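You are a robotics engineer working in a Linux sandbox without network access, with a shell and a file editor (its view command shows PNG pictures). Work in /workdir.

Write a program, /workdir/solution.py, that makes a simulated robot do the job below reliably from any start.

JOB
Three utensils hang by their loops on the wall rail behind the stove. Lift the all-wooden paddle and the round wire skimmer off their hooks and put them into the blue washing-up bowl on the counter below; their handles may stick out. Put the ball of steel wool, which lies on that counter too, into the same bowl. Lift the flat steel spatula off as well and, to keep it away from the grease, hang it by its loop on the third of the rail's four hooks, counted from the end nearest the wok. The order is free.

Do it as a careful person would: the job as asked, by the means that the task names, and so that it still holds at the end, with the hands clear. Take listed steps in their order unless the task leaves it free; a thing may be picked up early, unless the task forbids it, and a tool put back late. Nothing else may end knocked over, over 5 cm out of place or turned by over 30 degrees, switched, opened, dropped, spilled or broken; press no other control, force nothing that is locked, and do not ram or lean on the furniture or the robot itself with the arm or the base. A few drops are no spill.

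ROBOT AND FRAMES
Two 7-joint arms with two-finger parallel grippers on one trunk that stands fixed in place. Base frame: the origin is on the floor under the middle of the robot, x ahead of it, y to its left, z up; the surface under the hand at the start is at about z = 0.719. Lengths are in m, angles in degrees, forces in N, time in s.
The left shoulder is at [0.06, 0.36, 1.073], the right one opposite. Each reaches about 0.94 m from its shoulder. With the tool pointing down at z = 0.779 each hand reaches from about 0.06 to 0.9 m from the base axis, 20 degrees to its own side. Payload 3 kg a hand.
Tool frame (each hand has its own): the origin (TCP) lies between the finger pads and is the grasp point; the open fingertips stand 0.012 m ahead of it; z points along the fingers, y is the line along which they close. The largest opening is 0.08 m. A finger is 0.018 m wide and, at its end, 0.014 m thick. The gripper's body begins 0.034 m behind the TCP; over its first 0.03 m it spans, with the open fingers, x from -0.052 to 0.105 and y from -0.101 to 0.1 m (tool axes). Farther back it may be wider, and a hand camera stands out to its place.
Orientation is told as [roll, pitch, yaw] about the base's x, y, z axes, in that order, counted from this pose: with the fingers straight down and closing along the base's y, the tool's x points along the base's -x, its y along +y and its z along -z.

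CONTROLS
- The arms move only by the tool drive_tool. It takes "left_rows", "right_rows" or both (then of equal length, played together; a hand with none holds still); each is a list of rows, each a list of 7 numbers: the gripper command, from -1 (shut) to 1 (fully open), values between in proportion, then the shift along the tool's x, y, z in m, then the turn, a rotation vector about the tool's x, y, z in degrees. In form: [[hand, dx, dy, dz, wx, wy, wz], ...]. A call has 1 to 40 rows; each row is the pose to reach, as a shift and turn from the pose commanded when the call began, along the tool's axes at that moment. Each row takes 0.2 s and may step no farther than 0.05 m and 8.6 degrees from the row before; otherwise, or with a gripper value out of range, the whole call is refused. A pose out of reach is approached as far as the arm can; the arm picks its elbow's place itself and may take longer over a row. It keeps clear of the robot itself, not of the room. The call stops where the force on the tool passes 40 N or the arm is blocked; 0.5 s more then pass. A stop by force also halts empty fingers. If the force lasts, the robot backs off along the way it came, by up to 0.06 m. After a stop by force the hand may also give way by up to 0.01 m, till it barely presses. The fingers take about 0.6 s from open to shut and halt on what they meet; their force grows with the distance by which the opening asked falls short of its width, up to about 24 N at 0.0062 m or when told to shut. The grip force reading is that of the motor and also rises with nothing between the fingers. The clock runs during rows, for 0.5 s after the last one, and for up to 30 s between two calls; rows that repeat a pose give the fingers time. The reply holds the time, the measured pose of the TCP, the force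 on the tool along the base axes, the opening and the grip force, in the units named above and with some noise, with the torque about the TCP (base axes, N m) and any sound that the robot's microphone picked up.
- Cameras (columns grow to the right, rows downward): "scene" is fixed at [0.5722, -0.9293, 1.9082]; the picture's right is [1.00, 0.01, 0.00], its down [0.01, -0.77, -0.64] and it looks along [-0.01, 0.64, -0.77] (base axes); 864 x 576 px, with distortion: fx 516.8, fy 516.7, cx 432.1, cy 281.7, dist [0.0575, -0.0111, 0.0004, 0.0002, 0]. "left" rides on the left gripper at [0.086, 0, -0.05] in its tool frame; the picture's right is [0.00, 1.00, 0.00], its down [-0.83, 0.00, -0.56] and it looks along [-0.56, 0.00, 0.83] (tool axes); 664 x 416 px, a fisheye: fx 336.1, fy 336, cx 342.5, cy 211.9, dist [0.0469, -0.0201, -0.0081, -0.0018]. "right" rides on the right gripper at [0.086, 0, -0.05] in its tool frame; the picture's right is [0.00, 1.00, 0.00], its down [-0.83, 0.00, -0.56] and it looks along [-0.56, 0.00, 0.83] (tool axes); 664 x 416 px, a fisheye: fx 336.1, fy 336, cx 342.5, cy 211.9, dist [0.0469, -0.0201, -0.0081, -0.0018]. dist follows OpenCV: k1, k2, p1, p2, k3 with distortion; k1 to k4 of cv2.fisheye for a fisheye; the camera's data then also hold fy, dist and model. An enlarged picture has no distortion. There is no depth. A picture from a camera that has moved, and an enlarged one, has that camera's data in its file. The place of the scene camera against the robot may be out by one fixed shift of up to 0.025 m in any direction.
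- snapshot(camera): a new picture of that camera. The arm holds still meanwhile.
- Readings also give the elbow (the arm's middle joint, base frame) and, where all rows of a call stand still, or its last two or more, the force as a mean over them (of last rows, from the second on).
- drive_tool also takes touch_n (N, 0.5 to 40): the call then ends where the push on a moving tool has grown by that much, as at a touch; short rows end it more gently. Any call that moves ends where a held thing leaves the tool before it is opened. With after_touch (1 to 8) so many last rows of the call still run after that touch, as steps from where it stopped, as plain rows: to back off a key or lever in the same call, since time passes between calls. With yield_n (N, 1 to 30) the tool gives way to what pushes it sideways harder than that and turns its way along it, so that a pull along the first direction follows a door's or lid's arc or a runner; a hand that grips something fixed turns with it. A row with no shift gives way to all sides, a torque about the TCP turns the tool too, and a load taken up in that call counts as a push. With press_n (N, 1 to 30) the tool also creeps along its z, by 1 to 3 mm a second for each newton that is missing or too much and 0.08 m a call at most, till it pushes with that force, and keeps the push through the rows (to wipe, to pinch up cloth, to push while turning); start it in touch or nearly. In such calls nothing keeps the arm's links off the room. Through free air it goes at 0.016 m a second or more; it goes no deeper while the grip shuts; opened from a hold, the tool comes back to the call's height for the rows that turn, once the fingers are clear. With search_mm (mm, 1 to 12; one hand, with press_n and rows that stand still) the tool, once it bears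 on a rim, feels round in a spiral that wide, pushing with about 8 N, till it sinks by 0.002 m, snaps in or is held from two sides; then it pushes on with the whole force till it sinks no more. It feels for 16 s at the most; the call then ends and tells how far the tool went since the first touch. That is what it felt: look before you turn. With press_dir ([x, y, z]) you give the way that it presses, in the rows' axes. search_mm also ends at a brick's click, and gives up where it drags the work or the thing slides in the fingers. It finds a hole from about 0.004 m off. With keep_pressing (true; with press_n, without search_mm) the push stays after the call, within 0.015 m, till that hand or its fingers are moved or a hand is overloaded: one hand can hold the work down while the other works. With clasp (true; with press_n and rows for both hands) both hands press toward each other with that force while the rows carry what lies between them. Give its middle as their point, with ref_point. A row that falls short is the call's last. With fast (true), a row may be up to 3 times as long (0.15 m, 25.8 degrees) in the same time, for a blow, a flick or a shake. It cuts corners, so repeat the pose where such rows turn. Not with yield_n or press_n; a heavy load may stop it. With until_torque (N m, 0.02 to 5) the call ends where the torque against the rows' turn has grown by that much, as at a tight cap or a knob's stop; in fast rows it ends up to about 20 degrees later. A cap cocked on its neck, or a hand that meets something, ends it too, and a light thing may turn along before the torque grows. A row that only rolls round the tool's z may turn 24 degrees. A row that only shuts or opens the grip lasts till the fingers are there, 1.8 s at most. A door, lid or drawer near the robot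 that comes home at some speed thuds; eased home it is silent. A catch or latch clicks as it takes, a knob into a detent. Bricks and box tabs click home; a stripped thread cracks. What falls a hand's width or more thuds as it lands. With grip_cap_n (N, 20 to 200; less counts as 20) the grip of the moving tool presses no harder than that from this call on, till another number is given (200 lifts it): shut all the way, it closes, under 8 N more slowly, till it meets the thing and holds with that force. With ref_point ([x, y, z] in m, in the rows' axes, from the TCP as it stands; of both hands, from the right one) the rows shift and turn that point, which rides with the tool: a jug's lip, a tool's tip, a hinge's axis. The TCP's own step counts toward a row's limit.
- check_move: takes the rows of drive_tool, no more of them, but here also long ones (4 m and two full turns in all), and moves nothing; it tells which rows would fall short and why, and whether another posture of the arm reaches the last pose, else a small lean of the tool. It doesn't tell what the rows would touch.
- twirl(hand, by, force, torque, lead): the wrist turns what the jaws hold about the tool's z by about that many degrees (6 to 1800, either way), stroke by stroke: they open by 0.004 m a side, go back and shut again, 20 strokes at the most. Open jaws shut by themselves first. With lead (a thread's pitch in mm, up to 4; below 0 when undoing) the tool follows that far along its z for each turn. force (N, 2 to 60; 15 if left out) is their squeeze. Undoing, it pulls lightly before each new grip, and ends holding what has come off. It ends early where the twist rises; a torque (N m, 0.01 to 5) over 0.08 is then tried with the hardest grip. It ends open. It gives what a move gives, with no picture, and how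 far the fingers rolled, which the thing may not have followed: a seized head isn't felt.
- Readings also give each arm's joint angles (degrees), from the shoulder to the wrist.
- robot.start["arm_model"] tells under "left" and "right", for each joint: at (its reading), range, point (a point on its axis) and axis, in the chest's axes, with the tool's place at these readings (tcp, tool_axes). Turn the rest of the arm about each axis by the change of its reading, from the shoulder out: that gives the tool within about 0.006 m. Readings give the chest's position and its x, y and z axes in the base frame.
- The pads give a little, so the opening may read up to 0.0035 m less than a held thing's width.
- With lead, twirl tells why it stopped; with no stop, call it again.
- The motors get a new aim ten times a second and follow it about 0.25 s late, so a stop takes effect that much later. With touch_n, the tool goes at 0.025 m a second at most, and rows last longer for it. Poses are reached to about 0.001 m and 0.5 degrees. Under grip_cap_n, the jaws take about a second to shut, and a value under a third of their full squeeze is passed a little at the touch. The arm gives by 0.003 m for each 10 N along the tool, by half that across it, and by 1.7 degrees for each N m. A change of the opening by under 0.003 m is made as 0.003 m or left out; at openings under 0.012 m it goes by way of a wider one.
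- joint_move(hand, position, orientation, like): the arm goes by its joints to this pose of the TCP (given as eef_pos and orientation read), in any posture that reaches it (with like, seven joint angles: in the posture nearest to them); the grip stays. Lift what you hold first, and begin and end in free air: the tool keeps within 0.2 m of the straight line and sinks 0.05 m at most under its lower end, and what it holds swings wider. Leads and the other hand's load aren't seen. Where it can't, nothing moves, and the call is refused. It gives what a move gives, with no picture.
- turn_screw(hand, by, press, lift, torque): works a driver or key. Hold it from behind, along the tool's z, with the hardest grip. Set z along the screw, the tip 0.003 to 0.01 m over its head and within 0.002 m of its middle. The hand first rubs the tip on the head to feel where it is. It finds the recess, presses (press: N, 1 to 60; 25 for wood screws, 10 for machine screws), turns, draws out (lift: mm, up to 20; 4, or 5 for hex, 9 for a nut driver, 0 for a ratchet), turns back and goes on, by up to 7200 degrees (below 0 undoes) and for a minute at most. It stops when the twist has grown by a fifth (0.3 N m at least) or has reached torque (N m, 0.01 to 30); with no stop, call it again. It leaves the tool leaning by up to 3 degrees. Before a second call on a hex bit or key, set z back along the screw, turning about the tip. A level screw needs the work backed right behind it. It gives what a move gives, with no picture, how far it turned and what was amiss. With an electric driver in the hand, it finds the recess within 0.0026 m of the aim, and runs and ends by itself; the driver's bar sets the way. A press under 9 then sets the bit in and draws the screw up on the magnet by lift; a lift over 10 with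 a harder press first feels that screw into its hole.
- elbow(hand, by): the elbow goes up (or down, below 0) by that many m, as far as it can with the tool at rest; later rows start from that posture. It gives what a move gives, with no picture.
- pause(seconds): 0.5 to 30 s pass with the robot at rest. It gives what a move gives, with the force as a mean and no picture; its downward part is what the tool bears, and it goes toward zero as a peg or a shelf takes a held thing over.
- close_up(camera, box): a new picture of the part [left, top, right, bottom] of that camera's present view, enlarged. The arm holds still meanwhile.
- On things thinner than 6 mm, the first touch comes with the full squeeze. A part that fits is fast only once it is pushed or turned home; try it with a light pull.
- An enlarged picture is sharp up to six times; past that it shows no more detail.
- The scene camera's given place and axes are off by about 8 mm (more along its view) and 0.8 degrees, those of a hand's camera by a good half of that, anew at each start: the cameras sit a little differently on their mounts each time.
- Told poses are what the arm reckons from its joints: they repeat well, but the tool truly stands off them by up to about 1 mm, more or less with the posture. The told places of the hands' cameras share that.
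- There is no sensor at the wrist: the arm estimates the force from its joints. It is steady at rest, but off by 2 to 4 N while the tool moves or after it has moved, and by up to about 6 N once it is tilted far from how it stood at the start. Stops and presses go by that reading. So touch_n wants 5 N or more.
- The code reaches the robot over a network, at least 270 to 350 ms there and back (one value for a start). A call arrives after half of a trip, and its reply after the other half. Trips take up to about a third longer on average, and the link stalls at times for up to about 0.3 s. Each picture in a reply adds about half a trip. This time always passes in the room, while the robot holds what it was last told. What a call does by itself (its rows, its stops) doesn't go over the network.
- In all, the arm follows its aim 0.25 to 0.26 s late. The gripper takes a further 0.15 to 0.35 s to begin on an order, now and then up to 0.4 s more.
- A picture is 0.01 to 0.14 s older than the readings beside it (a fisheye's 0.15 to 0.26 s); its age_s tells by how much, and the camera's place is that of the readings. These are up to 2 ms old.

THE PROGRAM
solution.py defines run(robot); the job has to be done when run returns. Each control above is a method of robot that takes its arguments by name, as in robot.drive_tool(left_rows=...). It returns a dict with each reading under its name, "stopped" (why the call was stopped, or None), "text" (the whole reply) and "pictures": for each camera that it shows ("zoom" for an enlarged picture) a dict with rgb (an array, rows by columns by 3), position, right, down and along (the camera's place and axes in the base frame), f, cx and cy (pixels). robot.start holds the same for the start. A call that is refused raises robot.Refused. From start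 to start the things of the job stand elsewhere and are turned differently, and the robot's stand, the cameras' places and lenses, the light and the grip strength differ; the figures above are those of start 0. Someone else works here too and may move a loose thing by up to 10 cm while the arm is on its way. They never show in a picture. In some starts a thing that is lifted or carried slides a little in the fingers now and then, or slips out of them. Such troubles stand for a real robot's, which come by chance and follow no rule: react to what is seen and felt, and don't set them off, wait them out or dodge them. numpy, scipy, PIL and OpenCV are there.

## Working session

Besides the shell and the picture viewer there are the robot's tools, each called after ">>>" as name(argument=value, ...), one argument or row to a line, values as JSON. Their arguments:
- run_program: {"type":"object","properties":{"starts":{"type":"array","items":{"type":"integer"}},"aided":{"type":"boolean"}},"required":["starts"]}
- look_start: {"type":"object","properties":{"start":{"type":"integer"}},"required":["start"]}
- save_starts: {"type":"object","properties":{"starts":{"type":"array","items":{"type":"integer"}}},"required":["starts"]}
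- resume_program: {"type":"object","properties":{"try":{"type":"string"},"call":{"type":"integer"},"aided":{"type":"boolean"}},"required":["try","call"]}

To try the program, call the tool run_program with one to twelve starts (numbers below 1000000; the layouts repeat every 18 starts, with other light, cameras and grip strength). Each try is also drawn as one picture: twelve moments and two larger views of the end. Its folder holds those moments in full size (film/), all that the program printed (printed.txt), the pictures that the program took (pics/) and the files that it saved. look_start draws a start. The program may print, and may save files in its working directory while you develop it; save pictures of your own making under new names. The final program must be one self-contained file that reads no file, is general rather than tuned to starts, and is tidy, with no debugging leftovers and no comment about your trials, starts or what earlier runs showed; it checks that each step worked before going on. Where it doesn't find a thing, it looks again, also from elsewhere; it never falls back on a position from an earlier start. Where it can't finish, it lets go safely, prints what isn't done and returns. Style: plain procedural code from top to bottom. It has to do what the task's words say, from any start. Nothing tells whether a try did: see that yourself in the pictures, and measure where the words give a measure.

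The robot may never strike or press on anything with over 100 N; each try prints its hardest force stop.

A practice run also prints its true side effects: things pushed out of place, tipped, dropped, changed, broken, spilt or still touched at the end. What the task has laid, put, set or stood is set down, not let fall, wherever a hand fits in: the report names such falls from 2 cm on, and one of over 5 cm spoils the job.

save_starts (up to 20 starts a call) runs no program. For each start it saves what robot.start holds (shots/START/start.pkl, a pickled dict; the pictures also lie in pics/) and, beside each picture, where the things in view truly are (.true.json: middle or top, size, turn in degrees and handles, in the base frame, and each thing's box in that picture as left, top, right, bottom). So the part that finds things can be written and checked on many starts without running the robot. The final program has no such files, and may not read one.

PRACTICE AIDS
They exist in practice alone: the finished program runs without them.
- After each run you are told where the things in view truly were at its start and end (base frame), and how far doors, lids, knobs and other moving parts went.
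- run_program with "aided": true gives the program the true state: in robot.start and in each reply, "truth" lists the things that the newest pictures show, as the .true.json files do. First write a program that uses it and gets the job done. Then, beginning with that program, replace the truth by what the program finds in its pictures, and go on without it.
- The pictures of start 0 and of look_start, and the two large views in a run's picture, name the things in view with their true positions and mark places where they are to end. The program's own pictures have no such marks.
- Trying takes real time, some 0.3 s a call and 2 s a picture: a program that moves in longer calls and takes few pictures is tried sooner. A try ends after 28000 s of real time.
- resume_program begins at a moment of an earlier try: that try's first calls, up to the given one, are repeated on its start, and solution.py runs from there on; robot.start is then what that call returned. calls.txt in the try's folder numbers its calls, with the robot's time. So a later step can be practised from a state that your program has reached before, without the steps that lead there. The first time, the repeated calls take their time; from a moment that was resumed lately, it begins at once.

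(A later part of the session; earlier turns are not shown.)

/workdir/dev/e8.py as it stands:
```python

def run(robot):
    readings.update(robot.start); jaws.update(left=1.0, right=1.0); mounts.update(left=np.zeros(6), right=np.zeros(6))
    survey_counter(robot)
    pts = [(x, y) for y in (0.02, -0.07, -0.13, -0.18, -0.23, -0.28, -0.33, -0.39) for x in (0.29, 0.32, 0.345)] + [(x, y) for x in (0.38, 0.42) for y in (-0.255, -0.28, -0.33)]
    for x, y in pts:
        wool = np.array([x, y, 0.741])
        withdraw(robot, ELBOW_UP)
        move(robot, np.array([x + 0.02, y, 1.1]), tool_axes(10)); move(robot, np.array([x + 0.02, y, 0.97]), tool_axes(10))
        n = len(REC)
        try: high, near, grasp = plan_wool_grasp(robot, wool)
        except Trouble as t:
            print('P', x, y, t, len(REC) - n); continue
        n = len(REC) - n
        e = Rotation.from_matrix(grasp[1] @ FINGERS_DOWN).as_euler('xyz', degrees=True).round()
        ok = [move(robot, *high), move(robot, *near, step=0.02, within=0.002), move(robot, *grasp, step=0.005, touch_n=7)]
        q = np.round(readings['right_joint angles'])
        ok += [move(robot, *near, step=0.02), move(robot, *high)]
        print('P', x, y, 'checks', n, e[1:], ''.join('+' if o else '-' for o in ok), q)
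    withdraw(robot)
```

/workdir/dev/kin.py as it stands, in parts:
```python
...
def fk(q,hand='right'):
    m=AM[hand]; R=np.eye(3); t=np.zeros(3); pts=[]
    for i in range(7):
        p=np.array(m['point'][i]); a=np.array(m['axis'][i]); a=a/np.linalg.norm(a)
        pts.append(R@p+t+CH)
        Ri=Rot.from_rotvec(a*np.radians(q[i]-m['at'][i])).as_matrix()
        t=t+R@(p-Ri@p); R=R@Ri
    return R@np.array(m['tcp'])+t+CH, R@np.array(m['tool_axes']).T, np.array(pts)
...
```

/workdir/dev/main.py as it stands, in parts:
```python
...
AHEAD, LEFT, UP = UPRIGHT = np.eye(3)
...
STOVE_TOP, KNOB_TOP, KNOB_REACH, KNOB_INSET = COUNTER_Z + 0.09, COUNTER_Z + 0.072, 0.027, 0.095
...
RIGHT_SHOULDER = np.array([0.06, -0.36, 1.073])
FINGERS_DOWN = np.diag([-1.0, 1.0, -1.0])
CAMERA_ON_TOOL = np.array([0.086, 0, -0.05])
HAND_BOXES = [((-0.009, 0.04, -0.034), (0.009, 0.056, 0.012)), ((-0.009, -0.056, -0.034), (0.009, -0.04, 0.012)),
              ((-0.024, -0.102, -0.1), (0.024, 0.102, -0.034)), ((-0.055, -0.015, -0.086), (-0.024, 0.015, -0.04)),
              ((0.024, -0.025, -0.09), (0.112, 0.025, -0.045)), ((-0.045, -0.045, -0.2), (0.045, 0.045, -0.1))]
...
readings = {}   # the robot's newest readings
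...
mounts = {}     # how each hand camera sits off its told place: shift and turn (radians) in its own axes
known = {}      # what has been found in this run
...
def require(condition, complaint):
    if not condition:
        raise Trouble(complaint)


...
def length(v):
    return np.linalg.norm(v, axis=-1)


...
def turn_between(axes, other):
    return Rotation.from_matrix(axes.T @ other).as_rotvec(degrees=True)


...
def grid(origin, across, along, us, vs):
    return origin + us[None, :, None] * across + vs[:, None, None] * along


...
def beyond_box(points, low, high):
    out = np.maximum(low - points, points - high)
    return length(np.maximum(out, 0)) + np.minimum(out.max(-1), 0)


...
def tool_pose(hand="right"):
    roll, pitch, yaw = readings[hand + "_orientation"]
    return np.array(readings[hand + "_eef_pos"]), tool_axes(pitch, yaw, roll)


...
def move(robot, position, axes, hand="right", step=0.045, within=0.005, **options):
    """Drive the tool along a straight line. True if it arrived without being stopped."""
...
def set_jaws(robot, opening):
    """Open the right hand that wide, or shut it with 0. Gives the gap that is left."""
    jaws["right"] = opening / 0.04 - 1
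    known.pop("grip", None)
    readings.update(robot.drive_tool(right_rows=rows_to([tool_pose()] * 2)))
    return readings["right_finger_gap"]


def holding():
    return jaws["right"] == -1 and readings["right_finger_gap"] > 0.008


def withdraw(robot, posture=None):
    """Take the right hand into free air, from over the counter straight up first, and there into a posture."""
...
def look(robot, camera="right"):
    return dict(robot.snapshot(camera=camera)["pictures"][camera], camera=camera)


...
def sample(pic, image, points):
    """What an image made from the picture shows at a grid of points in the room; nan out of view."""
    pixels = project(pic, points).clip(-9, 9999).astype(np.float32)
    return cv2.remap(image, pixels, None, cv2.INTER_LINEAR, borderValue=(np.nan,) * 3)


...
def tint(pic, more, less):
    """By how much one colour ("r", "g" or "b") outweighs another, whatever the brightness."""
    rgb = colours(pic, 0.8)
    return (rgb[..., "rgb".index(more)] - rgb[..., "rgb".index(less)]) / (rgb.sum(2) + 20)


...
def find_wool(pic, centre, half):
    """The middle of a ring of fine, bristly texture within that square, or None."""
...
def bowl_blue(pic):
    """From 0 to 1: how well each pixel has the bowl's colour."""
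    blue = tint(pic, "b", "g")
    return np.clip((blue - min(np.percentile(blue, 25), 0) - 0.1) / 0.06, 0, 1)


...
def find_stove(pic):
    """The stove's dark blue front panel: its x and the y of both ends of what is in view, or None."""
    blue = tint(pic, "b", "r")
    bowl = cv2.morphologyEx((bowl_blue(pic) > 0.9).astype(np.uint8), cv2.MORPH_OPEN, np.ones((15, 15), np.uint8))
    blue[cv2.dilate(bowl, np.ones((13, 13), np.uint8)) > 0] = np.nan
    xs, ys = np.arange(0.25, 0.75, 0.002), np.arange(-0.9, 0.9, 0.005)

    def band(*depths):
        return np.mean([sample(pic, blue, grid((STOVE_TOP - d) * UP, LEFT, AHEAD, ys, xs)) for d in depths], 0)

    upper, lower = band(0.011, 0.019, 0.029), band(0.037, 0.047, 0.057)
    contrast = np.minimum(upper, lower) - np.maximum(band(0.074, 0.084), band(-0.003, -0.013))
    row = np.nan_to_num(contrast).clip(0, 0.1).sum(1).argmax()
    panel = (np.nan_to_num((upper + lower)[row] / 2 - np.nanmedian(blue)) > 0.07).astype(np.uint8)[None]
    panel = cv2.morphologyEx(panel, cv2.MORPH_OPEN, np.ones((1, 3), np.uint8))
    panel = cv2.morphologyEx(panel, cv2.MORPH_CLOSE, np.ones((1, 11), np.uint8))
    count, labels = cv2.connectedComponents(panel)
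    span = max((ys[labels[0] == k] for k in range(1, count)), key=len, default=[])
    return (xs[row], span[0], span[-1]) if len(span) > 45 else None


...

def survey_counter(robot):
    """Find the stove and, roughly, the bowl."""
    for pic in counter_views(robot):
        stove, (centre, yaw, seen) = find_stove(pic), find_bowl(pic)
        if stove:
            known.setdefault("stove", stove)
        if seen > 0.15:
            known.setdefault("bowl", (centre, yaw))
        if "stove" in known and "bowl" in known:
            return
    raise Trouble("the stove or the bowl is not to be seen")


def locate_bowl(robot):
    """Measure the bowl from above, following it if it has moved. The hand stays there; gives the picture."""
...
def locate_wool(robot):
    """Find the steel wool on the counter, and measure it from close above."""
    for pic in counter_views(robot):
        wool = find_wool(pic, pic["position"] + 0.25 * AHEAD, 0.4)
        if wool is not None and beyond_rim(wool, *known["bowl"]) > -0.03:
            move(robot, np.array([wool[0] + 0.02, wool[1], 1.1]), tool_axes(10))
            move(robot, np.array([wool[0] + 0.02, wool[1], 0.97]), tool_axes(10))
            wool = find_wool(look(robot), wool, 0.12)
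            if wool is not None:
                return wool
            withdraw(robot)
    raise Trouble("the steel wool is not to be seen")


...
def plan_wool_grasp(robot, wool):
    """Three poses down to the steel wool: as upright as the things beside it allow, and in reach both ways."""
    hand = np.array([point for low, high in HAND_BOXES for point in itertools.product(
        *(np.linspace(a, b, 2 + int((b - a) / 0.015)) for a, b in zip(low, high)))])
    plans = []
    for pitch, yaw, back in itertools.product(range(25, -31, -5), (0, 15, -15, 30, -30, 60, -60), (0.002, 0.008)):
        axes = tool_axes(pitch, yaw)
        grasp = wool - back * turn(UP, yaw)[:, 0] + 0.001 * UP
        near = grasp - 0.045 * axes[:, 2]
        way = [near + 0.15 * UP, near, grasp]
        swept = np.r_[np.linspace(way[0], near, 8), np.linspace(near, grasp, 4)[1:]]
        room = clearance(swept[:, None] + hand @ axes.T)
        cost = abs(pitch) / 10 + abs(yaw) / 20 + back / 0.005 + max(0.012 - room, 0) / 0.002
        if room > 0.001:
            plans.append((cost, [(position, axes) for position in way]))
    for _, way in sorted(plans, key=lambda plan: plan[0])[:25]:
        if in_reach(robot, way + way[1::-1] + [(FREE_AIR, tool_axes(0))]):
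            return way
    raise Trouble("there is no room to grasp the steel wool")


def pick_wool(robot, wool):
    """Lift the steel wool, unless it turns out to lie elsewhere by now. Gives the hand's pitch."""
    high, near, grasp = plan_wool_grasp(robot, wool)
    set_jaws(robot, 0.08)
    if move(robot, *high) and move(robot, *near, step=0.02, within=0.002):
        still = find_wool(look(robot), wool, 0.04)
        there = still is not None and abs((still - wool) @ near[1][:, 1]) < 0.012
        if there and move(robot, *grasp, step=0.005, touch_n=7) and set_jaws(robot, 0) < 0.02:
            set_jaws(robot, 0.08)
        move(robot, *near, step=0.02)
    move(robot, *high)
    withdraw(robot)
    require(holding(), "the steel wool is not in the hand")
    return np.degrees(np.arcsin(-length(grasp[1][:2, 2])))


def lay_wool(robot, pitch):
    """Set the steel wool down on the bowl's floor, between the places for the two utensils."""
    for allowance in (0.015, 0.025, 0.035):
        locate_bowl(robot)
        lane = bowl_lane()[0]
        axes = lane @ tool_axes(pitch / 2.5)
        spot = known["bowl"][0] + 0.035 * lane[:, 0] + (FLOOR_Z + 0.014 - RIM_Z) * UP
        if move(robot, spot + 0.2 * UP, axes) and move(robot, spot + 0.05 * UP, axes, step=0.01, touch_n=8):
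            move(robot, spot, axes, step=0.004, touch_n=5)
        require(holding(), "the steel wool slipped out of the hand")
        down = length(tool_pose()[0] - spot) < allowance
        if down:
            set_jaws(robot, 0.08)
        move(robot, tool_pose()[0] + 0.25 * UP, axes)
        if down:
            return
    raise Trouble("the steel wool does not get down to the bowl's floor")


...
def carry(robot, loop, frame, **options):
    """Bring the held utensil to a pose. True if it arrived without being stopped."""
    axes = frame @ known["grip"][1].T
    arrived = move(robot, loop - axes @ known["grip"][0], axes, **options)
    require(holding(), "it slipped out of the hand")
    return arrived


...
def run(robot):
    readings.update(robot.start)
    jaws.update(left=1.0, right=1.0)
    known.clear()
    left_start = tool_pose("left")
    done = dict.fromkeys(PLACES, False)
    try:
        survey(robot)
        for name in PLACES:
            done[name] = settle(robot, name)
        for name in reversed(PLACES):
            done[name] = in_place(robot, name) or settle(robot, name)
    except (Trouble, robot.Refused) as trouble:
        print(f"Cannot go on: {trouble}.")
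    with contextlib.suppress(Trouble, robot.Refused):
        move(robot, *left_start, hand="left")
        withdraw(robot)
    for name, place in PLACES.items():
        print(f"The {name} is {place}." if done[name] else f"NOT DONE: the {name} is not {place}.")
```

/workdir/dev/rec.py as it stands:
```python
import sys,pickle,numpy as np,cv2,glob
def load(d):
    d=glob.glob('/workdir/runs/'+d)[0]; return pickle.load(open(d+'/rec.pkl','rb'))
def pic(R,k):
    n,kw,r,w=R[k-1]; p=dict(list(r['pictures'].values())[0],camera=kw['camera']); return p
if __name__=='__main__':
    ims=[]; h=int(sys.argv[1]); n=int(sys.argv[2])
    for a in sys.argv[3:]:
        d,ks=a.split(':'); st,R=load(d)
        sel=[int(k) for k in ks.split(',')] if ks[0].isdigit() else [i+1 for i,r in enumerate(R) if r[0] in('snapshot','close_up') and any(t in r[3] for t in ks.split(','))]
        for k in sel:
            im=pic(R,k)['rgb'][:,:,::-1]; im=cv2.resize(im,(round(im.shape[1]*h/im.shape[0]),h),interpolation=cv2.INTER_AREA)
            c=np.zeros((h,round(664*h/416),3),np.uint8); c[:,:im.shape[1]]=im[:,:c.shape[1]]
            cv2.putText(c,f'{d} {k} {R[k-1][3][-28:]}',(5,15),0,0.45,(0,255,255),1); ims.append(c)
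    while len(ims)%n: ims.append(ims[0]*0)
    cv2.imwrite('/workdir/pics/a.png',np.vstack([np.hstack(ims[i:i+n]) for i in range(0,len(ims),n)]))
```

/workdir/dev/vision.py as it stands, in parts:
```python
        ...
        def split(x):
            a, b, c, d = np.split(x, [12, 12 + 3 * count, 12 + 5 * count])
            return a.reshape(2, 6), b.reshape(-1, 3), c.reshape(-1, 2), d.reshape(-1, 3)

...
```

```bash
cd /workdir && grep -n "find_stove\|find_bowl" runs/014_start0/log.txt | cut -c1-200; python - <<'EOF'
import sys; sys.path.insert(0,'dev')
from rec import load
import numpy as np
from kin import fk
np.set_printoptions(precision=3,suppress=True,linewidth=200)
st,R=load('014_start0')
for i,r in enumerate(R):
    if r[2].get('stopped'):
        d=r[2]; q=d['right_joint angles']; P=fk(q)[2]
        print(i+1,d['right_eef_pos'],d['right_orientation'],'F',d['right_ft_force'],'T',d['right_torque'],'q',np.round(q),'elbow',d['right_elbow'],'wrist',P[5],P[6]); print('    ',d['stopped'][:300])
EOF
```

```text
5:     > find_stove (np.float64(0.3820000000000001), np.float64(-0.059999999999999276), np.float64(0.240000000000001))  (0.2s)
6:     > find_bowl (array([ 0.6091, -0.4206,  0.869 ]), np.int64(-90), 0.2855924963951111) ([0.637, -0.428, 0.794], -91.0, 0) (0.2s)
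56 [0.3174, -0.0704, 0.742] [0.1, -10.1, -0.3] F [3.7, -0.5, 1.4] T [0.02, 0.48, 0.04] q [ 60.  27. -20. 148. -76.  -2. 120.] elbow [0.19, -0.1899, 1.32] wrist [ 0.324 -0.147  0.953] [ 0.3   -0.07   0.841]
     stopped in row 9 (right hand): the force on the tool changed by as much as was asked; the commanded pose now lies on the row's line, as far along as the tool got
100 [0.3427, -0.13, 0.7703] [0.2, -0.3, 0.0] F [0.8, -1.1, 0.9] T [0.04, 0.17, 0.07] q [ 21.  17.  10. 158. -33.   6.  63.] elbow [0.2131, -0.286, 1.3521] wrist [ 0.302 -0.209  0.977] [ 0.342 -0.13   0.87 ]
     stopped in row 6 (right hand): the force on the tool changed by as much as was asked; the commanded pose now lies on the row's line, as far along as the tool got
133 [0.3421, -0.1813, 0.7701] [0.1, -0.1, 0.0] F [0.4, 0.0, 2.7] T [-0.07, -0.03, 0.0] q [ 19.  15.   5. 163. -33.   2.  56.] elbow [0.2089, -0.3009, 1.358] wrist [ 0.293 -0.255  0.977] [ 0.342 -0.181  0.87 ]
     stopped in row 5 (right hand): the force on the tool passed its limit at 40 N (the readings are from after the stop); the commanded pose is now the measured one
166 [0.3436, -0.2301, 0.7701] [-0.2, -0.2, 0.0] F [1.3, -0.1, 0.9] T [0.05, 0.09, 0.04] q [ 18.  13.  -2. 167. -34.  -0.  50.] elbow [0.2071, -0.3159, 1.3609] wrist [ 0.286 -0.296  0.977] [ 0.343 -0.23   0.87 ]
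     stopped in row 5 (right hand): the force on the tool changed by as much as was asked; the commanded pose now lies on the row's line, as far along as the tool got
292 [0.3779, -0.2544, 0.827] [0.5, 0.0, 0.3] F [0.7, -0.5, 1.1] T [0.14, 0.11, 0.0] q [  4.  -0.  15. 168.   2.  13.  16.] elbow [0.1358, -0.334, 1.39] wrist [ 0.293 -0.281  1.034] [ 0.378 -0.255  0.927]
     stopped in row 8 (right hand): the force on the tool passed its limit at 61 N (the readings are from after the stop); the commanded pose is now the measured one
293 [0.3782, -0.254, 0.827] [0.4, -0.1, 0.3] F [1.5, -1.1, 2.7] T [0.11, 0.21, -0.05] q [  4.  -0.  15. 167.   2.  13.  17.] elbow [0.1358, -0.334, 1.39] wrist [ 0.294 -0.281  1.034] [ 0.378 -0.255  0.927]
     stopped in row 2 (right hand): the force on the tool changed by as much as was asked; the commanded pose now lies on the row's line, as far along as the tool got
294 [0.3785, -0.2535, 0.826] [2.1, -0.3, 1.0] F [0.5, 1.4, 2.4] T [-0.4, 0.08, -0.09] q [  4.   0.  16. 168.   9.  12.  10.] elbow [0.1369, -0.332, 1.3889] wrist [ 0.291 -0.277  1.032] [ 0.378 -0.257  0.926]
     stopped in row 2 (right hand): the force on the tool passed its limit at 45 N (the readings are from after the stop); the commanded pose is now the measured one
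303 [0.3788, -0.2818, 0.797] [0.3, 0.2, -0.1] F [0.8, -0.4, 2.0] T [-0.15, 0.24, -0.02] q [  1.   7.  10. 167.  -8.   6.  19.] elbow [0.1781, -0.3429, 1.377] wrist [ 0.296 -0.312  1.004] [ 0.379 -0.282  0.897]
     stopped in row 8 (right hand): the force on the tool passed its limit at 40 N (the readings are from after the stop); the commanded pose is now the measured one
304 [0.3789, -0.2822, 0.797] [0.2, 0.1, -0.3] F [1.5, -6.7, 4.0] T [0.23, 0.28, -0.12] q [  2.   7.  10. 167.  -9.   6.  20.] elbow [0.1781, -0.3429, 1.377] wrist [ 0.296 -0.313  1.004] [ 0.379 -0.283  0.897]
     stopped in row 2 (right hand): the force on the tool changed by as much as was asked; the commanded pose now lies on the row's line, as far along as the tool got
305 [0.38, -0.2825, 0.7917] [2.4, -1.1, -0.1] F [0.7, -5.8, 5.6] T [0.1, 0.25, -0.2] q [ -6.   9.  16. 168.  -6.   2.  16.] elbow [0.188, -0.3499, 1.373] wrist [ 0.291 -0.315  0.996] [ 0.378 -0.287  0.892]
     stopped in row 1 (right hand): the force on the tool passed its limit at 40 N (the readings are from after the stop); the commanded pose is now the measured one
325 [0.4078, -0.2553, 0.8291] [0.0, -15.0, 0.1] F [2.3, -1.4, 1.1] T [0.02, 0.38, -0.13] q [-106.   -8.  122.  169.  -18.   -8.   34.] elbow [0.152, -0.2961, 1.3801] wrist [ 0.284 -0.305  1.01 ] [ 0.382 -0.255  0.926]
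     stopped in row 7 (right hand): the force on the tool passed its limit at 40 N (the readings are from after the stop); the commanded pose is now the measured one
326 [0.4075, -0.255, 0.829] [0.0, -15.0, 0.1] F [2.9, -1.0, 1.1] T [-0.02, 0.43, -0.25] q [-106.   -8.  122.  169.  -18.   -8.   34.] elbow [0.152, -0.2961, 1.3801] wrist [ 0.284 -0.305  1.01 ] [ 0.381 -0.255  0.926]
     stopped in row 2 (right hand): the force on the tool changed by as much as was asked; the commanded pose now lies on the row's line, as far along as the tool got
327 [0.407, -0.2541, 0.8281] [2.0, -15.1, 0.0] F [2.6, -0.3, 2.0] T [-0.06, 0.39, -0.04] q [-118.   -7.  131.  170.  -22.  -10.   36.] elbow [0.1589, -0.3061, 1.3802] wrist [ 0.284 -0.313  1.008] [ 0.38  -0.258  0.925]
     stopped in row 3 (right hand): the force on the tool passed its limit at 46 N (the readings are from after the stop); the commanded pose is now the measured one
338 [0.3987, -0.2843, 0.7844] [1.9, -24.8, -0.8] F [3.8, -4.6, 3.1] T [0.19, 0.36, 0.0] q [-72. -49. 116. 159. 134.  31. -74.] elbow [0.0499, -0.087, 1.2521] wrist [ 0.289 -0.205  0.964] [ 0.357 -0.287  0.875]
     stopped in row 2 (right hand): the force on the tool changed by as much as was asked; the commanded pose now lies on the row's line, as far along as the tool got
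```

```bash
cd /workdir && for d in runs/010_* runs/012_* runs/013_*; do echo -n "$(basename $d): "; grep "> find_stove" $d/log.txt | sed 's/np.float64//g' | python -c "
import sys,re
for l in sys.stdin: print([round(float(v),3) for v in re.findall(r'-?\d+\.\d+(?:e-\d+)?',l)[:3]],end=' ')"; grep -m1 "> find_bowl" $d/log.txt | cut -c18-130; done; cd dev; python rec.py 624 1 014_start0:4
```

```text
010_start18: [0.38, -0.21, 0.215] (array([ 0.6132, -0.422 ,  0.869 ]), np.int64(-78), 0.2237541228532791) ([0.637, -0.428, 0.794], -91.0, 0) (0.2s)
010_start19: [0.486, -0.21, 0.28] (array([ 0.6449, -0.4383,  0.869 ]), np.int64(-66), 0.23182132840156555) ([0.695, -0.44, 0.794], -116.0, 0) (0.2s
010_start20: [0.434, -0.16, 0.25] (array([ 0.6545, -0.4309,  0.869 ]), np.int64(-10), 0.33873555064201355) ([0.657, -0.432, 0.794], -10.0, 0) (0.2s
010_start21: [0.48, -0.21, 0.285] (array([ 0.6634, -0.3599,  0.869 ]), np.int64(0), 0.29710355401039124) ([0.67, -0.361, 0.794], 0.0, 0) (0.2s)
010_start23: [0.432, -0.16, 0.23] (array([ 0.6237, -0.3131,  0.869 ]), np.int64(0), 0.3574211597442627) ([0.627, -0.314, 0.794], 179.0, 0) (0.2s)
010_start24: [0.382, -0.155, 0.22] (array([ 0.579, -0.333,  0.869]), np.int64(-3), 0.41251662373542786) ([0.585, -0.335, 0.794], -2.0, 0) (0.2s)
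010_start25: [0.384, -0.21, 0.23] (array([ 0.5655, -0.4969,  0.869 ]), np.int64(0), 0.6387890577316284) ([0.57, -0.499, 0.794], 0.0, 0) (0.2s)
010_start27: [0.382, -0.21, 0.225] (array([ 0.626 , -0.4385,  0.869 ]), np.int64(3), 0.37166550755500793) ([0.627, -0.44, 0.794], 4.0, 0) (0.2s)
010_start28: [0.382, -0.21, 0.225] (array([ 0.5804, -0.4006,  0.869 ]), np.int64(81), 0.48465070128440857) ([0.584, -0.403, 0.794], 81.0, 0) (0.2s)
010_start29: [0.432, -0.16, 0.245] (array([ 0.6286, -0.4092,  0.869 ]), np.int64(11), 0.33028772473335266) ([0.657, -0.408, 0.794], 11.0, 0) (0.2s)
010_start30: [0.434, -0.16, 0.26] (array([ 0.6348, -0.4038,  0.869 ]), np.int64(-75), 0.3523288667201996) ([0.641, -0.406, 0.794], 105.0, 0) (0.2s)
010_start33: [0.382, -0.21, 0.22] (array([ 0.534 , -0.4687,  0.869 ]), np.int64(-88), 0.638043999671936) ([0.54, -0.472, 0.794], -89.0, 0) (0.2s)
012_start13: [0.43, -0.21, 0.26] (array([ 0.6389, -0.4241,  0.869 ]), np.int64(-71), 0.3987089991569519) ([0.653, -0.426, 0.794], 106.0, 0) (0.2s)
012_start14: [0.484, -0.21, 0.27] (array([ 0.6845, -0.4053,  0.869 ]), np.int64(-68), 0.22059692442417145) ([0.718, -0.422, 0.794], -84.0, 0) (0.3s
012_start16: [0.434, -0.16, 0.255] (array([ 0.6599, -0.3297,  0.869 ]), np.int64(-5), 0.30383598804473877) ([0.664, -0.331, 0.794], 174.0, 0) (0.2s)
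012_start17: [0.432, -0.16, 0.265] (array([ 0.6532, -0.3857,  0.869 ]), np.int64(-80), 0.26349198818206787) ([0.692, -0.382, 0.794], 96.0, 0) (0.2s)
012_start25: [0.384, -0.21, 0.245] (array([ 0.5657, -0.4953,  0.869 ]), np.int64(0), 0.6860957145690918) ([0.57, -0.499, 0.794], 0.0, 0) (0.2s)
012_start28: [0.38, -0.21, 0.245] (array([ 0.5757, -0.4027,  0.869 ]), np.int64(81), 0.4582999646663666) ([0.584, -0.403, 0.794], 81.0, 0) (0.2s)
013_start36: [0.382, -0.21, 0.245] (array([ 0.6336, -0.4288,  0.869 ]), np.int64(-92), 0.4116291403770447) ([0.637, -0.428, 0.794], -91.0, 0) (0.2s)
013_start37: [0.482, -0.21, 0.285] (array([ 0.6906, -0.4364,  0.869 ]), np.int64(65), 0.2537102997303009) ([0.695, -0.44, 0.794], -116.0, 0) (0.2s)
013_start38: [0.432, -0.16, 0.24] (array([ 0.6504, -0.4312,  0.869 ]), np.int64(-11), 0.3638094663619995) ([0.657, -0.432, 0.794], -10.0, 0) (0.2s)
013_start39: [0.484, -0.21, 0.29] (array([ 0.6636, -0.3627,  0.869 ]), np.int64(0), 0.330258309841156) ([0.67, -0.361, 0.794], 0.0, 0) (0.2s)
013_start40: [0.434, -0.16, 0.26] (array([ 0.6327, -0.4161,  0.869 ]), np.int64(-82), 0.42088061571121216) ([0.637, -0.417, 0.794], 99.0, 0) (0.2s)
013_start41: [0.432, -0.16, 0.245] (array([ 0.6225, -0.3127,  0.869 ]), np.int64(0), 0.4207695424556732) ([0.627, -0.314, 0.794], 179.0, 0) (0.2s)
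013_start42: [0.382, -0.16, 0.25] (array([ 0.5793, -0.3365,  0.869 ]), np.int64(-2), 0.7148869037628174) ([0.585, -0.335, 0.794], -2.0, 0) (0.2s)
013_start43: [0.38, -0.21, 0.24] (array([ 0.5636, -0.4979,  0.869 ]), np.int64(0), 0.6820480823516846) ([0.57, -0.499, 0.794], 0.0, 0) (0.2s)
013_start44: [0.382, -0.155, 0.24] (array([ 0.627 , -0.4137,  0.869 ]), np.int64(-98), 0.3597736060619354) ([0.633, -0.416, 0.794], -98.0, 0) (0.2s)
013_start45: [0.382, -0.205, 0.245] (array([ 0.623, -0.438,  0.869]), np.int64(4), 0.4453808069229126) ([0.627, -0.44, 0.794], 4.0, 0) (0.2s)
013_start46: [0.382, -0.205, 0.23] (array([ 0.5782, -0.4011,  0.869 ]), np.int64(81), 0.563633382320404) ([0.584, -0.403, 0.794], 81.0, 0) (0.2s)
013_start47: [0.434, -0.16, 0.255] (array([ 0.6526, -0.4092,  0.869 ]), np.int64(10), 0.37683457136154175) ([0.657, -0.408, 0.794], 11.0, 0) (0.2s)
```

View /workdir/pics/a.png

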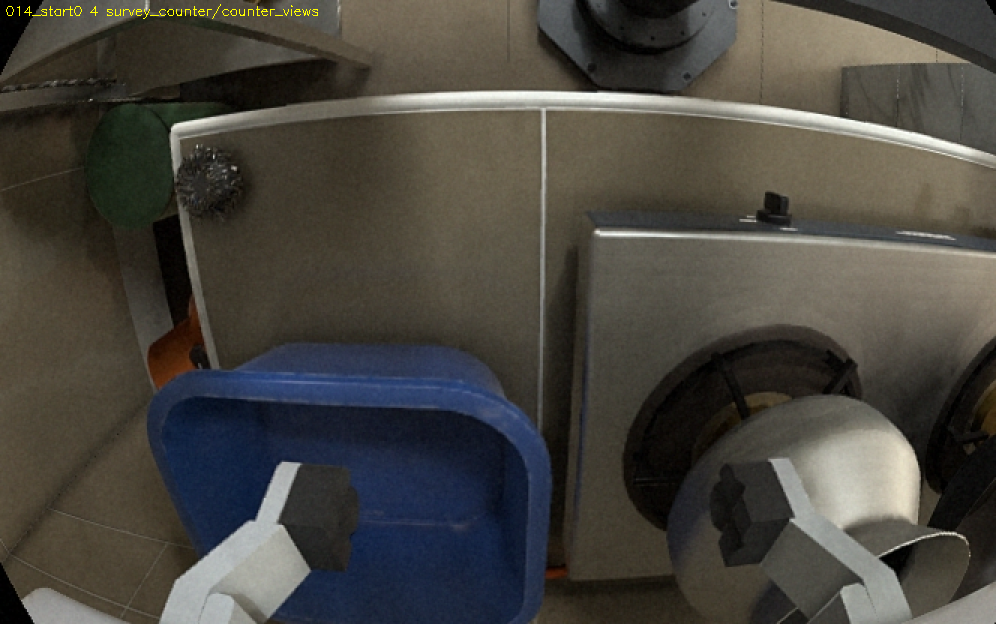

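```bash
cd /workdir/dev && cat > t6.py <<'EOF'
import glob,sys,numpy as np,cv2,main as M
from main import *
from rec import load,pic
M.mounts.update(left=np.zeros(6),right=np.zeros(6))
rows=[]
for d in sorted(glob.glob('/workdir/runs/01[234]_*')):
    st,R=load(d.split('/')[-1])
    i=[i for i,r in enumerate(R) if r[0]=='snapshot' and 'survey_counter' in r[3]][0]
    pic_=pic(R,i+1); p=pic_
    blue = tint(p, "b", "r")
    bowl = cv2.morphologyEx((bowl_blue(p) > 0.9).astype(np.uint8), cv2.MORPH_OPEN, np.ones((15, 15), np.uint8))
    blue[cv2.dilate(bowl, np.ones((13, 13), np.uint8)) > 0] = np.nan
    xs, ys = np.arange(0.25, 0.75, 0.002), np.arange(-0.9, 0.9, 0.005)
    def band(*depths):
        return np.mean([sample(p, blue, grid((STOVE_TOP - d) * UP, LEFT, AHEAD, ys, xs)) for d in depths], 0)
    upper, lower = band(0.011, 0.019, 0.029), band(0.037, 0.047, 0.057)
    contrast = np.minimum(upper, lower) - np.maximum(band(0.074, 0.084), band(-0.003, -0.013))
    row = np.nan_to_num(contrast).clip(0, 0.1).sum(1).argmax()
    v=np.nan_to_num((upper + lower)[row] / 2 - np.nanmedian(blue),nan=-1)
    print('%-12s'%d.split('/')[-1],''.join('?' if x==-1 else ' ' if x<0.02 else str(min(9,int(x/0.02))) for x in v[50:250]))
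EOF
python t6.py
```

```text
012_start13                                                                                         155566666666666666666655555555555544455555555555555555555555555555555555555555555555566666666666?????????????????
012_start14                                                                                  1      178888888888888888888777777777776544566777777777777777777777777766666666666555555566677777777777777??????????????
012_start16                                                                                           1        2666666666666666666666666666555666544555555565556555555555555555544444444444444555556?????????????????
012_start17                                                                 1324543454               1        1566566656565666666666666666566665555556666666666666666656655555555555555555566666777??????????????????
012_start25                                                                                 1       1444554544444455555544444444444444444444444444444444444444444444444444444444444444444555555??????????????????????
012_start28                                                                                        14555555555555555555555555544444555445555555555555555555555555554444444444444444444444455555??????????????????????
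013_start36                                                                                 1       2444444544444444444444444444444554444445555444455555554444444444444444444444444555555555555??????????????????????
013_start37                                                                                 2       5777778877887777777777777777677644456677777888888888887777787776666666666666666666777777777777777777?????????????
013_start38                                                                                           1        266666666666666667777777888877777655555566666666666666666666666555555555555555555566??????????????????
013_start39                                                    ???????????????????????      2       5777777888888888888877777776666544455677777777777777776777776665555555555555555666677777777777777776?????????????
013_start40                                                                                          11        465555555555555555565555555555565555445555555555555555555555554444444455555555555555??????????????????
013_start41                                                                                           21       168777776666666666666666666666666665555566666666666666666666666655555555555555555556??????????????????
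013_start42                                                                                         1         45544444444444444444444444444455544444444444444444444444444444444444444444444555???????????????????????
013_start43                                                                                 2       4444444454444444444444444444444554444444455555555555444444444444444444444444444444455555555??????????????????????
013_start44                                                                               13442221    1        14455444444444444555555555555555655555555555555555555444445555555555555555555555??????????????????????
013_start45                                                                                  1       244555566666665555555555444444455444444444444444444444444444444444444444444444444444444444??????????????????????
013_start46                                                                                   1       3444444455455555555544444444444444444444444444444444444444444444444444444444444444444444???????????????????????
013_start47                                                                                          2         466666666666666666666666666666665555555666666666666666666666665555555555555556666667??????????????????
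014_start0                                                                                    2       344444444444333323222222333333443344444444444444444444444444444444334444434344433334444444?????????????????????
```

```bash
cd /workdir/dev && python - <<'EOF'
s=open('main.py').read()
def rep(a,b):
    global s
    assert s.count(a)==1,(s.count(a),a)
    s=s.replace(a,b)
rep('''    panel = (np.nan_to_num((upper + lower)[row] / 2 - np.nanmedian(blue)) > 0.07).astype(np.uint8)[None]
''','''    strength = np.nan_to_num((upper + lower)[row] / 2 - np.nanmedian(blue))
    panel = (strength > max(0.03, 0.45 * np.sort(strength)[-40])).astype(np.uint8)[None]
''')
rep('''    """Find the stove and, roughly, the bowl."""''','''    """Find the stove and the bowl."""''')
rep('''        if "stove" in known and "bowl" in known:
            return
''','''        if "stove" in known and "bowl" in known:
            locate_bowl(robot)
            return
''')
rep('''        cost = abs(pitch) / 10 + abs(yaw) / 20 + back / 0.005 + max(0.012 - room, 0) / 0.002
''','''        cramp = 0.325 - length((grasp - WRIST_BEHIND_TOOL * axes[:, 2] - RIGHT_SHOULDER)[:2])
        cost = abs(pitch) / 10 + abs(yaw) / 20 + back / 0.005 + max(0.012 - room, 0) / 0.002 + max(cramp, 0) / 0.015
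        cost += 5 * sum(length(turn_between(axes, failed)) < 12 for failed in known["failed grasps"])
''')
rep('''CAMERA_ON_TOOL = np.array([0.086, 0, -0.05])
''','''CAMERA_ON_TOOL, WRIST_BEHIND_TOOL = np.array([0.086, 0, -0.05]), 0.21
''')
a=s.index('def pick_wool('); b=s.index('def lay_wool(')
s=s[:a]+'''def pick_wool(robot, wool):
    """Lift the steel wool, unless it turns out to lie elsewhere by now. Gives the hand's pitch."""
    high, near, grasp = plan_wool_grasp(robot, wool)
    set_jaws(robot, 0.08)
    moved = False
    if move(robot, *high) and move(robot, *near, step=0.01, within=0.002, touch_n=9):
        seen = find_wool(look(robot), wool, 0.04)
        moved = seen is None or abs((seen - wool) @ near[1][:, 1]) > 0.012
        if not moved and move(robot, *grasp, step=0.005, touch_n=7) and set_jaws(robot, 0) < 0.02:
            set_jaws(robot, 0.08)
        move(robot, *near, step=0.02)
    if not (moved or holding()):
        known["failed grasps"].append(grasp[1])
    move(robot, *high)
    withdraw(robot)
    require(not moved, "it has been moved")
    require(holding(), "it is not in the hand")
    return np.degrees(np.arcsin(-grasp[1][0, 2]))


'''+s[b:]
rep('''    known.clear()
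''','''    known.clear()
    known["failed grasps"] = []
''')
rep('"the steel wool is not to be seen"','"it is not to be seen"')
rep('"there is no room to grasp the steel wool"','"there is no room to grasp it"')
rep('"the steel wool slipped out of the hand"','"it slipped out of the hand"')
rep('''"the steel wool does not get down to the bowl's floor"''','''"it does not get down to the bowl's floor"''')
open('main.py','w').write(s)
s=open('e8.py').read().replace('    survey_counter(robot)','    known["failed grasps"] = []; survey_counter(robot)').replace('step=0.02, within=0.002)','step=0.01, within=0.002, touch_n=9)')
open('e8.py','w').write(s)
EOF
cat > t7.py <<'EOF'
import glob,numpy as np,main as M
from rec import load,pic
M.mounts.update(left=np.zeros(6),right=np.zeros(6))
for d in sorted(glob.glob('/workdir/runs/01[0234]_*')):
    st,R=load(d.split('/')[-1]); o=[]
    for i,r in enumerate(R):
        if r[0]=='snapshot' and 'counter_views' in r[3]:
            s=M.find_stove(pic(R,i+1)); o.append(s and np.round(s,3).tolist())
    print(d.split('/')[-1],*o)
EOF
python t7.py; cd ..; cat dev/main.py dev/e8.py dev/debug.py > solution.py
```

```text
010_start18 [0.376, -0.21, 0.215] [0.378, -0.21, 0.215] [0.378, -0.21, 0.215]
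010_start19 [0.478, -0.215, 0.265] [0.478, -0.215, 0.265] [0.478, -0.215, 0.265]
010_start20 [0.43, -0.165, 0.24] [0.43, -0.165, 0.24]
010_start21 [0.482, -0.215, 0.275] [0.482, -0.215, 0.27]
010_start23 [0.43, -0.16, 0.235] [0.43, -0.16, 0.24]
010_start24 [0.376, -0.165, 0.21] [0.376, -0.165, 0.21]
010_start25 [0.388, -0.215, 0.215] [0.388, -0.215, 0.22]
010_start27 [0.382, -0.215, 0.215] [0.38, -0.215, 0.22]
010_start28 [0.386, -0.215, 0.215] [0.386, -0.215, 0.215]
010_start29 [0.43, -0.16, 0.24] [0.43, -0.165, 0.24]
010_start30 [0.43, -0.165, 0.24] [0.43, -0.165, 0.24]
010_start33 [0.382, -0.205, 0.215] [0.382, -0.205, 0.215]
012_start13 [0.43, -0.21, 0.26] [0.43, -0.215, 0.255]
012_start14 [0.484, -0.21, 0.275] [0.484, -0.21, 0.275] [0.484, -0.21, 0.285]
012_start16 [0.436, -0.16, 0.26] [0.434, -0.16, 0.26] [0.436, -0.155, 0.26]
012_start17 [0.432, -0.16, 0.255] [0.434, -0.16, 0.255] [0.432, -0.16, 0.26]
012_start25 [0.388, -0.21, 0.235] [0.388, -0.215, 0.235]
012_start28 [0.384, -0.215, 0.235] [0.386, -0.215, 0.24]
013_start36 [0.384, -0.215, 0.235] [0.384, -0.215, 0.24] [0.386, -0.21, 0.24]
013_start37 [0.482, -0.215, 0.28] [0.482, -0.215, 0.28]
013_start38 [0.428, -0.155, 0.255] [0.43, -0.155, 0.255]
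013_start39 [0.482, -0.215, 0.28] [0.482, -0.215, 0.27]
013_start40 [0.43, -0.16, 0.255] [0.43, -0.16, 0.255]
013_start41 [0.426, -0.155, 0.255] [0.426, -0.155, 0.26]
013_start42 [0.38, -0.165, 0.23] [0.38, -0.165, 0.23] [0.38, -0.165, 0.24]
013_start43 [0.378, -0.215, 0.235] [0.38, -0.215, 0.235]
013_start44 [0.386, -0.155, 0.235] [0.386, -0.155, 0.24]
013_start45 [0.382, -0.21, 0.235] [0.38, -0.21, 0.23] [0.384, -0.205, 0.24]
013_start46 [0.378, -0.205, 0.23] [0.378, -0.205, 0.24]
013_start47 [0.436, -0.16, 0.255] [0.436, -0.16, 0.245]
014_start0 [0.382, -0.205, 0.24]
```

>>> run_program(
  starts=[0],
  aided=true,
)

```text
start 0: the program ran to its end; ended at 740 s after 334 calls; force stops 0; side effects: none; picture: runs/015_start0/film.png
truly, at the start (base frame, m): wooden rice paddle middle [0.858, -0.42, 1.222], turned -90.0 degrees; washing up bowl middle [0.637, -0.428, 0.794], turned -91.0 degrees; noodle skimmer middle [0.859, -0.29, 1.21], turned -90.0 degrees; steel scourer middle [0.342, -0.567, 0.737], turned -148.0 degrees; wok spatula middle [0.858, -0.16, 1.217], turned -90.0 degrees; utensil peg three top [0.858, -0.42, 1.383], turned -90.0 degrees
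truly, at the end (base frame, m): wooden rice paddle middle [0.858, -0.42, 1.222], turned -90.0 degrees; washing up bowl middle [0.637, -0.428, 0.794], turned -91.0 degrees; noodle skimmer middle [0.859, -0.29, 1.21], turned -90.0 degrees; steel scourer middle [0.342, -0.567, 0.737], turned -148.0 degrees; wok spatula middle [0.858, -0.16, 1.217], turned -90.0 degrees; utensil peg three top [0.858, -0.42, 1.383], turned -90.0 degrees; sticky rice pot middle [0.58, -0.055, 0.943], turned 0.0 degrees
truly, parts that move: right ring knob turns from 0 (shut) to 160 (open) degrees: -0 at the start, -0 to -0 on the way, -0 at the end; left ring knob turns from 0 (shut) to 160 (open) degrees: -0 at the start, -0 to -0 on the way, -0 at the end; stove cupboard right door turns from 0 (shut) to 105 (open) degrees: 0 at the start, 0 to 0 on the way, 0 at the end
P 0.29 0.02 checks 1 [0. 0.] +++++ [ 34.  29.  17. 142. -40.  13.  89.]
P 0.32 0.02 checks 1 [-25.   0.] +++++ [105.  40. -44. 144. -35.  -6. 106.]
P 0.345 0.02 checks 1 [-30.   0.] +++++ [-69. -46. 135. 146.  -8.  -9.  86.]
P 0.29 -0.07 checks 1 [0. 0.] +++++ [ 31.  24.   9. 153. -52.   5.  92.]
P 0.32 -0.07 checks 1 [-25.   0.] +++++ [-75. -41. 136. 159. -10. -20.  81.]
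P 0.345 -0.07 checks 1 [-30.   0.] +++++ [-70. -47. 132. 158. -12. -23.  87.]
P 0.29 -0.13 checks 1 [0. 0.] +++++ [ 35.  23.  -4. 158. -66.  -2.  97.]
P 0.32 -0.13 checks 1 [0. 0.] +++++ [ 30.  22.   1. 157. -48.   0.  79.]
P 0.345 -0.13 checks 1 [-30.   0.] +++++ [-30. -84. 127. 153. 127.  39. -11.]
P 0.29 -0.18 checks 1 [10.  0.] +++++ [ 18.  19.  16. 166.   6.   4.  28.]
P 0.32 -0.18 checks 1 [0. 0.] +++++ [ 35.  22. -11. 163. -50.  -5.  74.]
P 0.345 -0.18 checks 3 [-20.   0.] +++++ [-48. -63. 125. 156. 125.  34. -34.]
P 0.29 -0.23 checks 1 [15.  0.] +++++ [ 11.  17.  16. 167.  11.  10.  16.]
P 0.32 -0.23 checks 1 [  0. -15.] +++++ [-62. -53. 119. 160. 103.  46. -22.]
P 0.345 -0.23 checks 1 [5. 0.] ++-++ [ 10.  11.  12. 166.  -3.   7.  25.]
P 0.29 -0.28 checks 1 [25.  0.] +++++ [  5.  17.  10. 164.  10.  24.   6.]
P 0.32 -0.28 checks 1 [15.  0.] +++++ [  6.  17.   9. 166.   6.  12.   9.]
P 0.345 -0.28 checks 1 [10. 15.] +++++ [ 10.  18.   2. 164. -11.   8.   9.]
P 0.29 -0.33 checks 1 [25.  0.] +++++ [  2.  16.   4. 166.   4.  22.   2.]
P 0.32 -0.33 checks 1 [20.  0.] +++++ [  2.  17.   4. 164.   3.  19.   3.]
P 0.345 -0.33 checks 1 [10.  0.] +++++ [  3.  18.   3. 166.   1.   6.   4.]
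P 0.29 -0.39 checks 1 [25.  0.] +++++ [ -3.  16.  -3. 166.  -4.  23.  -2.]
P 0.32 -0.39 checks 1 [20.  0.] +++++ [ -3.  17.  -3. 164.  -2.  19.  -3.]
P 0.345 -0.39 checks 1 [10.  0.] +++++ [ -3.  18.  -3. 166.  -1.   6.  -4.]
P 0.38 -0.255 checks 1 [ 0. 30.] ++-++ [ 15.  14.   0. 166. -11.   0.  -4.]
P 0.38 -0.28 checks 1 [ 0. 30.] +++++ [ 15.  21.  -2. 164.  -6.  -5. -11.]
P 0.38 -0.33 checks 1 [0. 0.] +++++ [  6.  21.  -2. 165.  -7.  -6.  11.]
P 0.42 -0.255 there is no room to grasp it 0
P 0.42 -0.28 checks 1 [-25.  30.] +++++ [   9.   24.    4.  146.  156.   15. -173.]
P 0.42 -0.33 checks 1 [-5.  0.] +++++ [  7.  24.  -4. 161.  -7.  -9.  11.]
```

```bash
cd /workdir && grep "STOP\|find_stove" runs/015_start0/log.txt | cut -c1-200; cd dev; cat > t8.py <<'EOF'
import numpy as np,itertools,main as M
from main import *
from rec import load
np.set_printoptions(precision=4,suppress=True,linewidth=200)
hand=[np.array(list(itertools.product(*(np.linspace(a,b,2+int((b-a)/0.003)) for a,b in zip(lo,hi))))) for lo,hi in HAND_BOXES]
for d in ('014_start0','015_start0'):
  st,R=load(d)
  for i,r in enumerate(R):
    if r[2].get('stopped'):
        readings.update(r[2]); p,a=tool_pose()
        print(d,i+1,p,r[2]['right_orientation'],[round(1e3*beyond_box(p+h@a.T,(0.379,-0.215,0),(2,1,STOVE_TOP)).min(),1) for h in hand])
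EOF
python t8.py
```

```text
     > find_stove (np.float64(0.3820000000000001), np.float64(-0.2049999999999994), np.float64(0.240000000000001))  (0.1s)
171  t 398.3 [0.3457, -0.2301, 0.7745] [0.1, 4.9, 0.2] F [-0.2, -0.3, 0.8] gap 0.08 q [10, 11, 12, 166, -3, 7, 25] STOP stopped in row 4 (right hand): the force on the tool changed by as much as was a
281  t 630.7 [0.3734, -0.2584, 0.7698] [-0.1, -0.3, 29.7] F [2.2, -0.2, 3.3] gap 0.08 q [15, 14, 0, 166, -11, 0, -4] STOP stopped in row 5 (right hand): the force on the tool changed by as much as was
014_start0 56 [ 0.3174 -0.0704  0.742 ] [0.1, -10.1, -0.3] [np.float64(50.4), np.float64(50.8), np.float64(43.4), np.float64(14.4), np.float64(93.0), np.float64(52.5)]
014_start0 100 [ 0.3427 -0.13    0.7703] [0.2, -0.3, 0.0] [np.float64(27.2), np.float64(27.2), np.float64(12.5), np.float64(1.4), np.float64(60.8), np.float64(61.3)]
014_start0 133 [ 0.3421 -0.1813  0.7701] [0.1, -0.1, 0.0] [np.float64(27.9), np.float64(28.6), np.float64(13.0), np.float64(1.1), np.float64(61.3), np.float64(61.1)]
014_start0 166 [ 0.3436 -0.2301  0.7701] [-0.2, -0.2, 0.0] [np.float64(26.4), np.float64(61.0), np.float64(11.5), np.float64(1.2), np.float64(59.9), np.float64(61.1)]
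014_start0 292 [ 0.3779 -0.2544  0.827 ] [0.5, 0.0, 0.3] [np.float64(6.3), np.float64(79.4), np.float64(52.3), np.float64(63.1), np.float64(69.7), np.float64(118.3)]
014_start0 293 [ 0.3782 -0.254   0.827 ] [0.4, -0.1, 0.3] [np.float64(6.3), np.float64(79.1), np.float64(52.3), np.float64(63.0), np.float64(69.4), np.float64(118.3)]
014_start0 294 [ 0.3785 -0.2535  0.826 ] [2.1, -0.3, 1.0] [np.float64(6.5), np.float64(78.0), np.float64(52.4), np.float64(62.6), np.float64(69.4), np.float64(118.4)]
014_start0 303 [ 0.3788 -0.2818  0.797 ] [0.3, 0.2, -0.1] [np.float64(10.7), np.float64(106.7), np.float64(22.3), np.float64(59.1), np.float64(58.7), np.float64(90.9)]
014_start0 304 [ 0.3789 -0.2822  0.797 ] [0.2, 0.1, -0.3] [np.float64(11.2), np.float64(107.2), np.float64(22.2), np.float64(59.5), np.float64(58.8), np.float64(91.0)]
014_start0 305 [ 0.38   -0.2825  0.7917] [2.4, -1.1, -0.1] [np.float64(11.0), np.float64(107.0), np.float64(19.6), np.float64(59.2), np.float64(57.7), np.float64(88.6)]
014_start0 325 [ 0.4078 -0.2553  0.8291] [0.0, -15.0, 0.1] [np.float64(6.2), np.float64(80.5), np.float64(46.8), np.float64(69.7), np.float64(59.0), np.float64(112.0)]
014_start0 326 [ 0.4075 -0.255   0.829 ] [0.0, -15.0, 0.1] [np.float64(6.1), np.float64(80.2), np.float64(46.8), np.float64(69.5), np.float64(58.9), np.float64(112.0)]
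014_start0 327 [ 0.407  -0.2541  0.8281] [2.0, -15.1, 0.0] [np.float64(6.5), np.float64(78.7), np.float64(47.2), np.float64(69.3), np.float64(59.1), np.float64(112.5)]
014_start0 338 [ 0.3987 -0.2843  0.7844] [1.9, -24.8, -0.8] [np.float64(12.9), np.float64(108.8), np.float64(5.5), np.float64(60.0), np.float64(50.3), np.float64(75.6)]
015_start0 171 [ 0.3457 -0.2301  0.7745] [0.1, 4.9, 0.2] [np.float64(21.6), np.float64(59.1), np.float64(6.3), np.float64(0.7), np.float64(54.8), np.float64(61.3)]
015_start0 281 [ 0.3734 -0.2584  0.7698] [-0.1, -0.3, 29.7] [np.float64(18.0), np.float64(73.7), np.float64(2.7), np.float64(3.3), np.float64(51.9), np.float64(60.9)]
```

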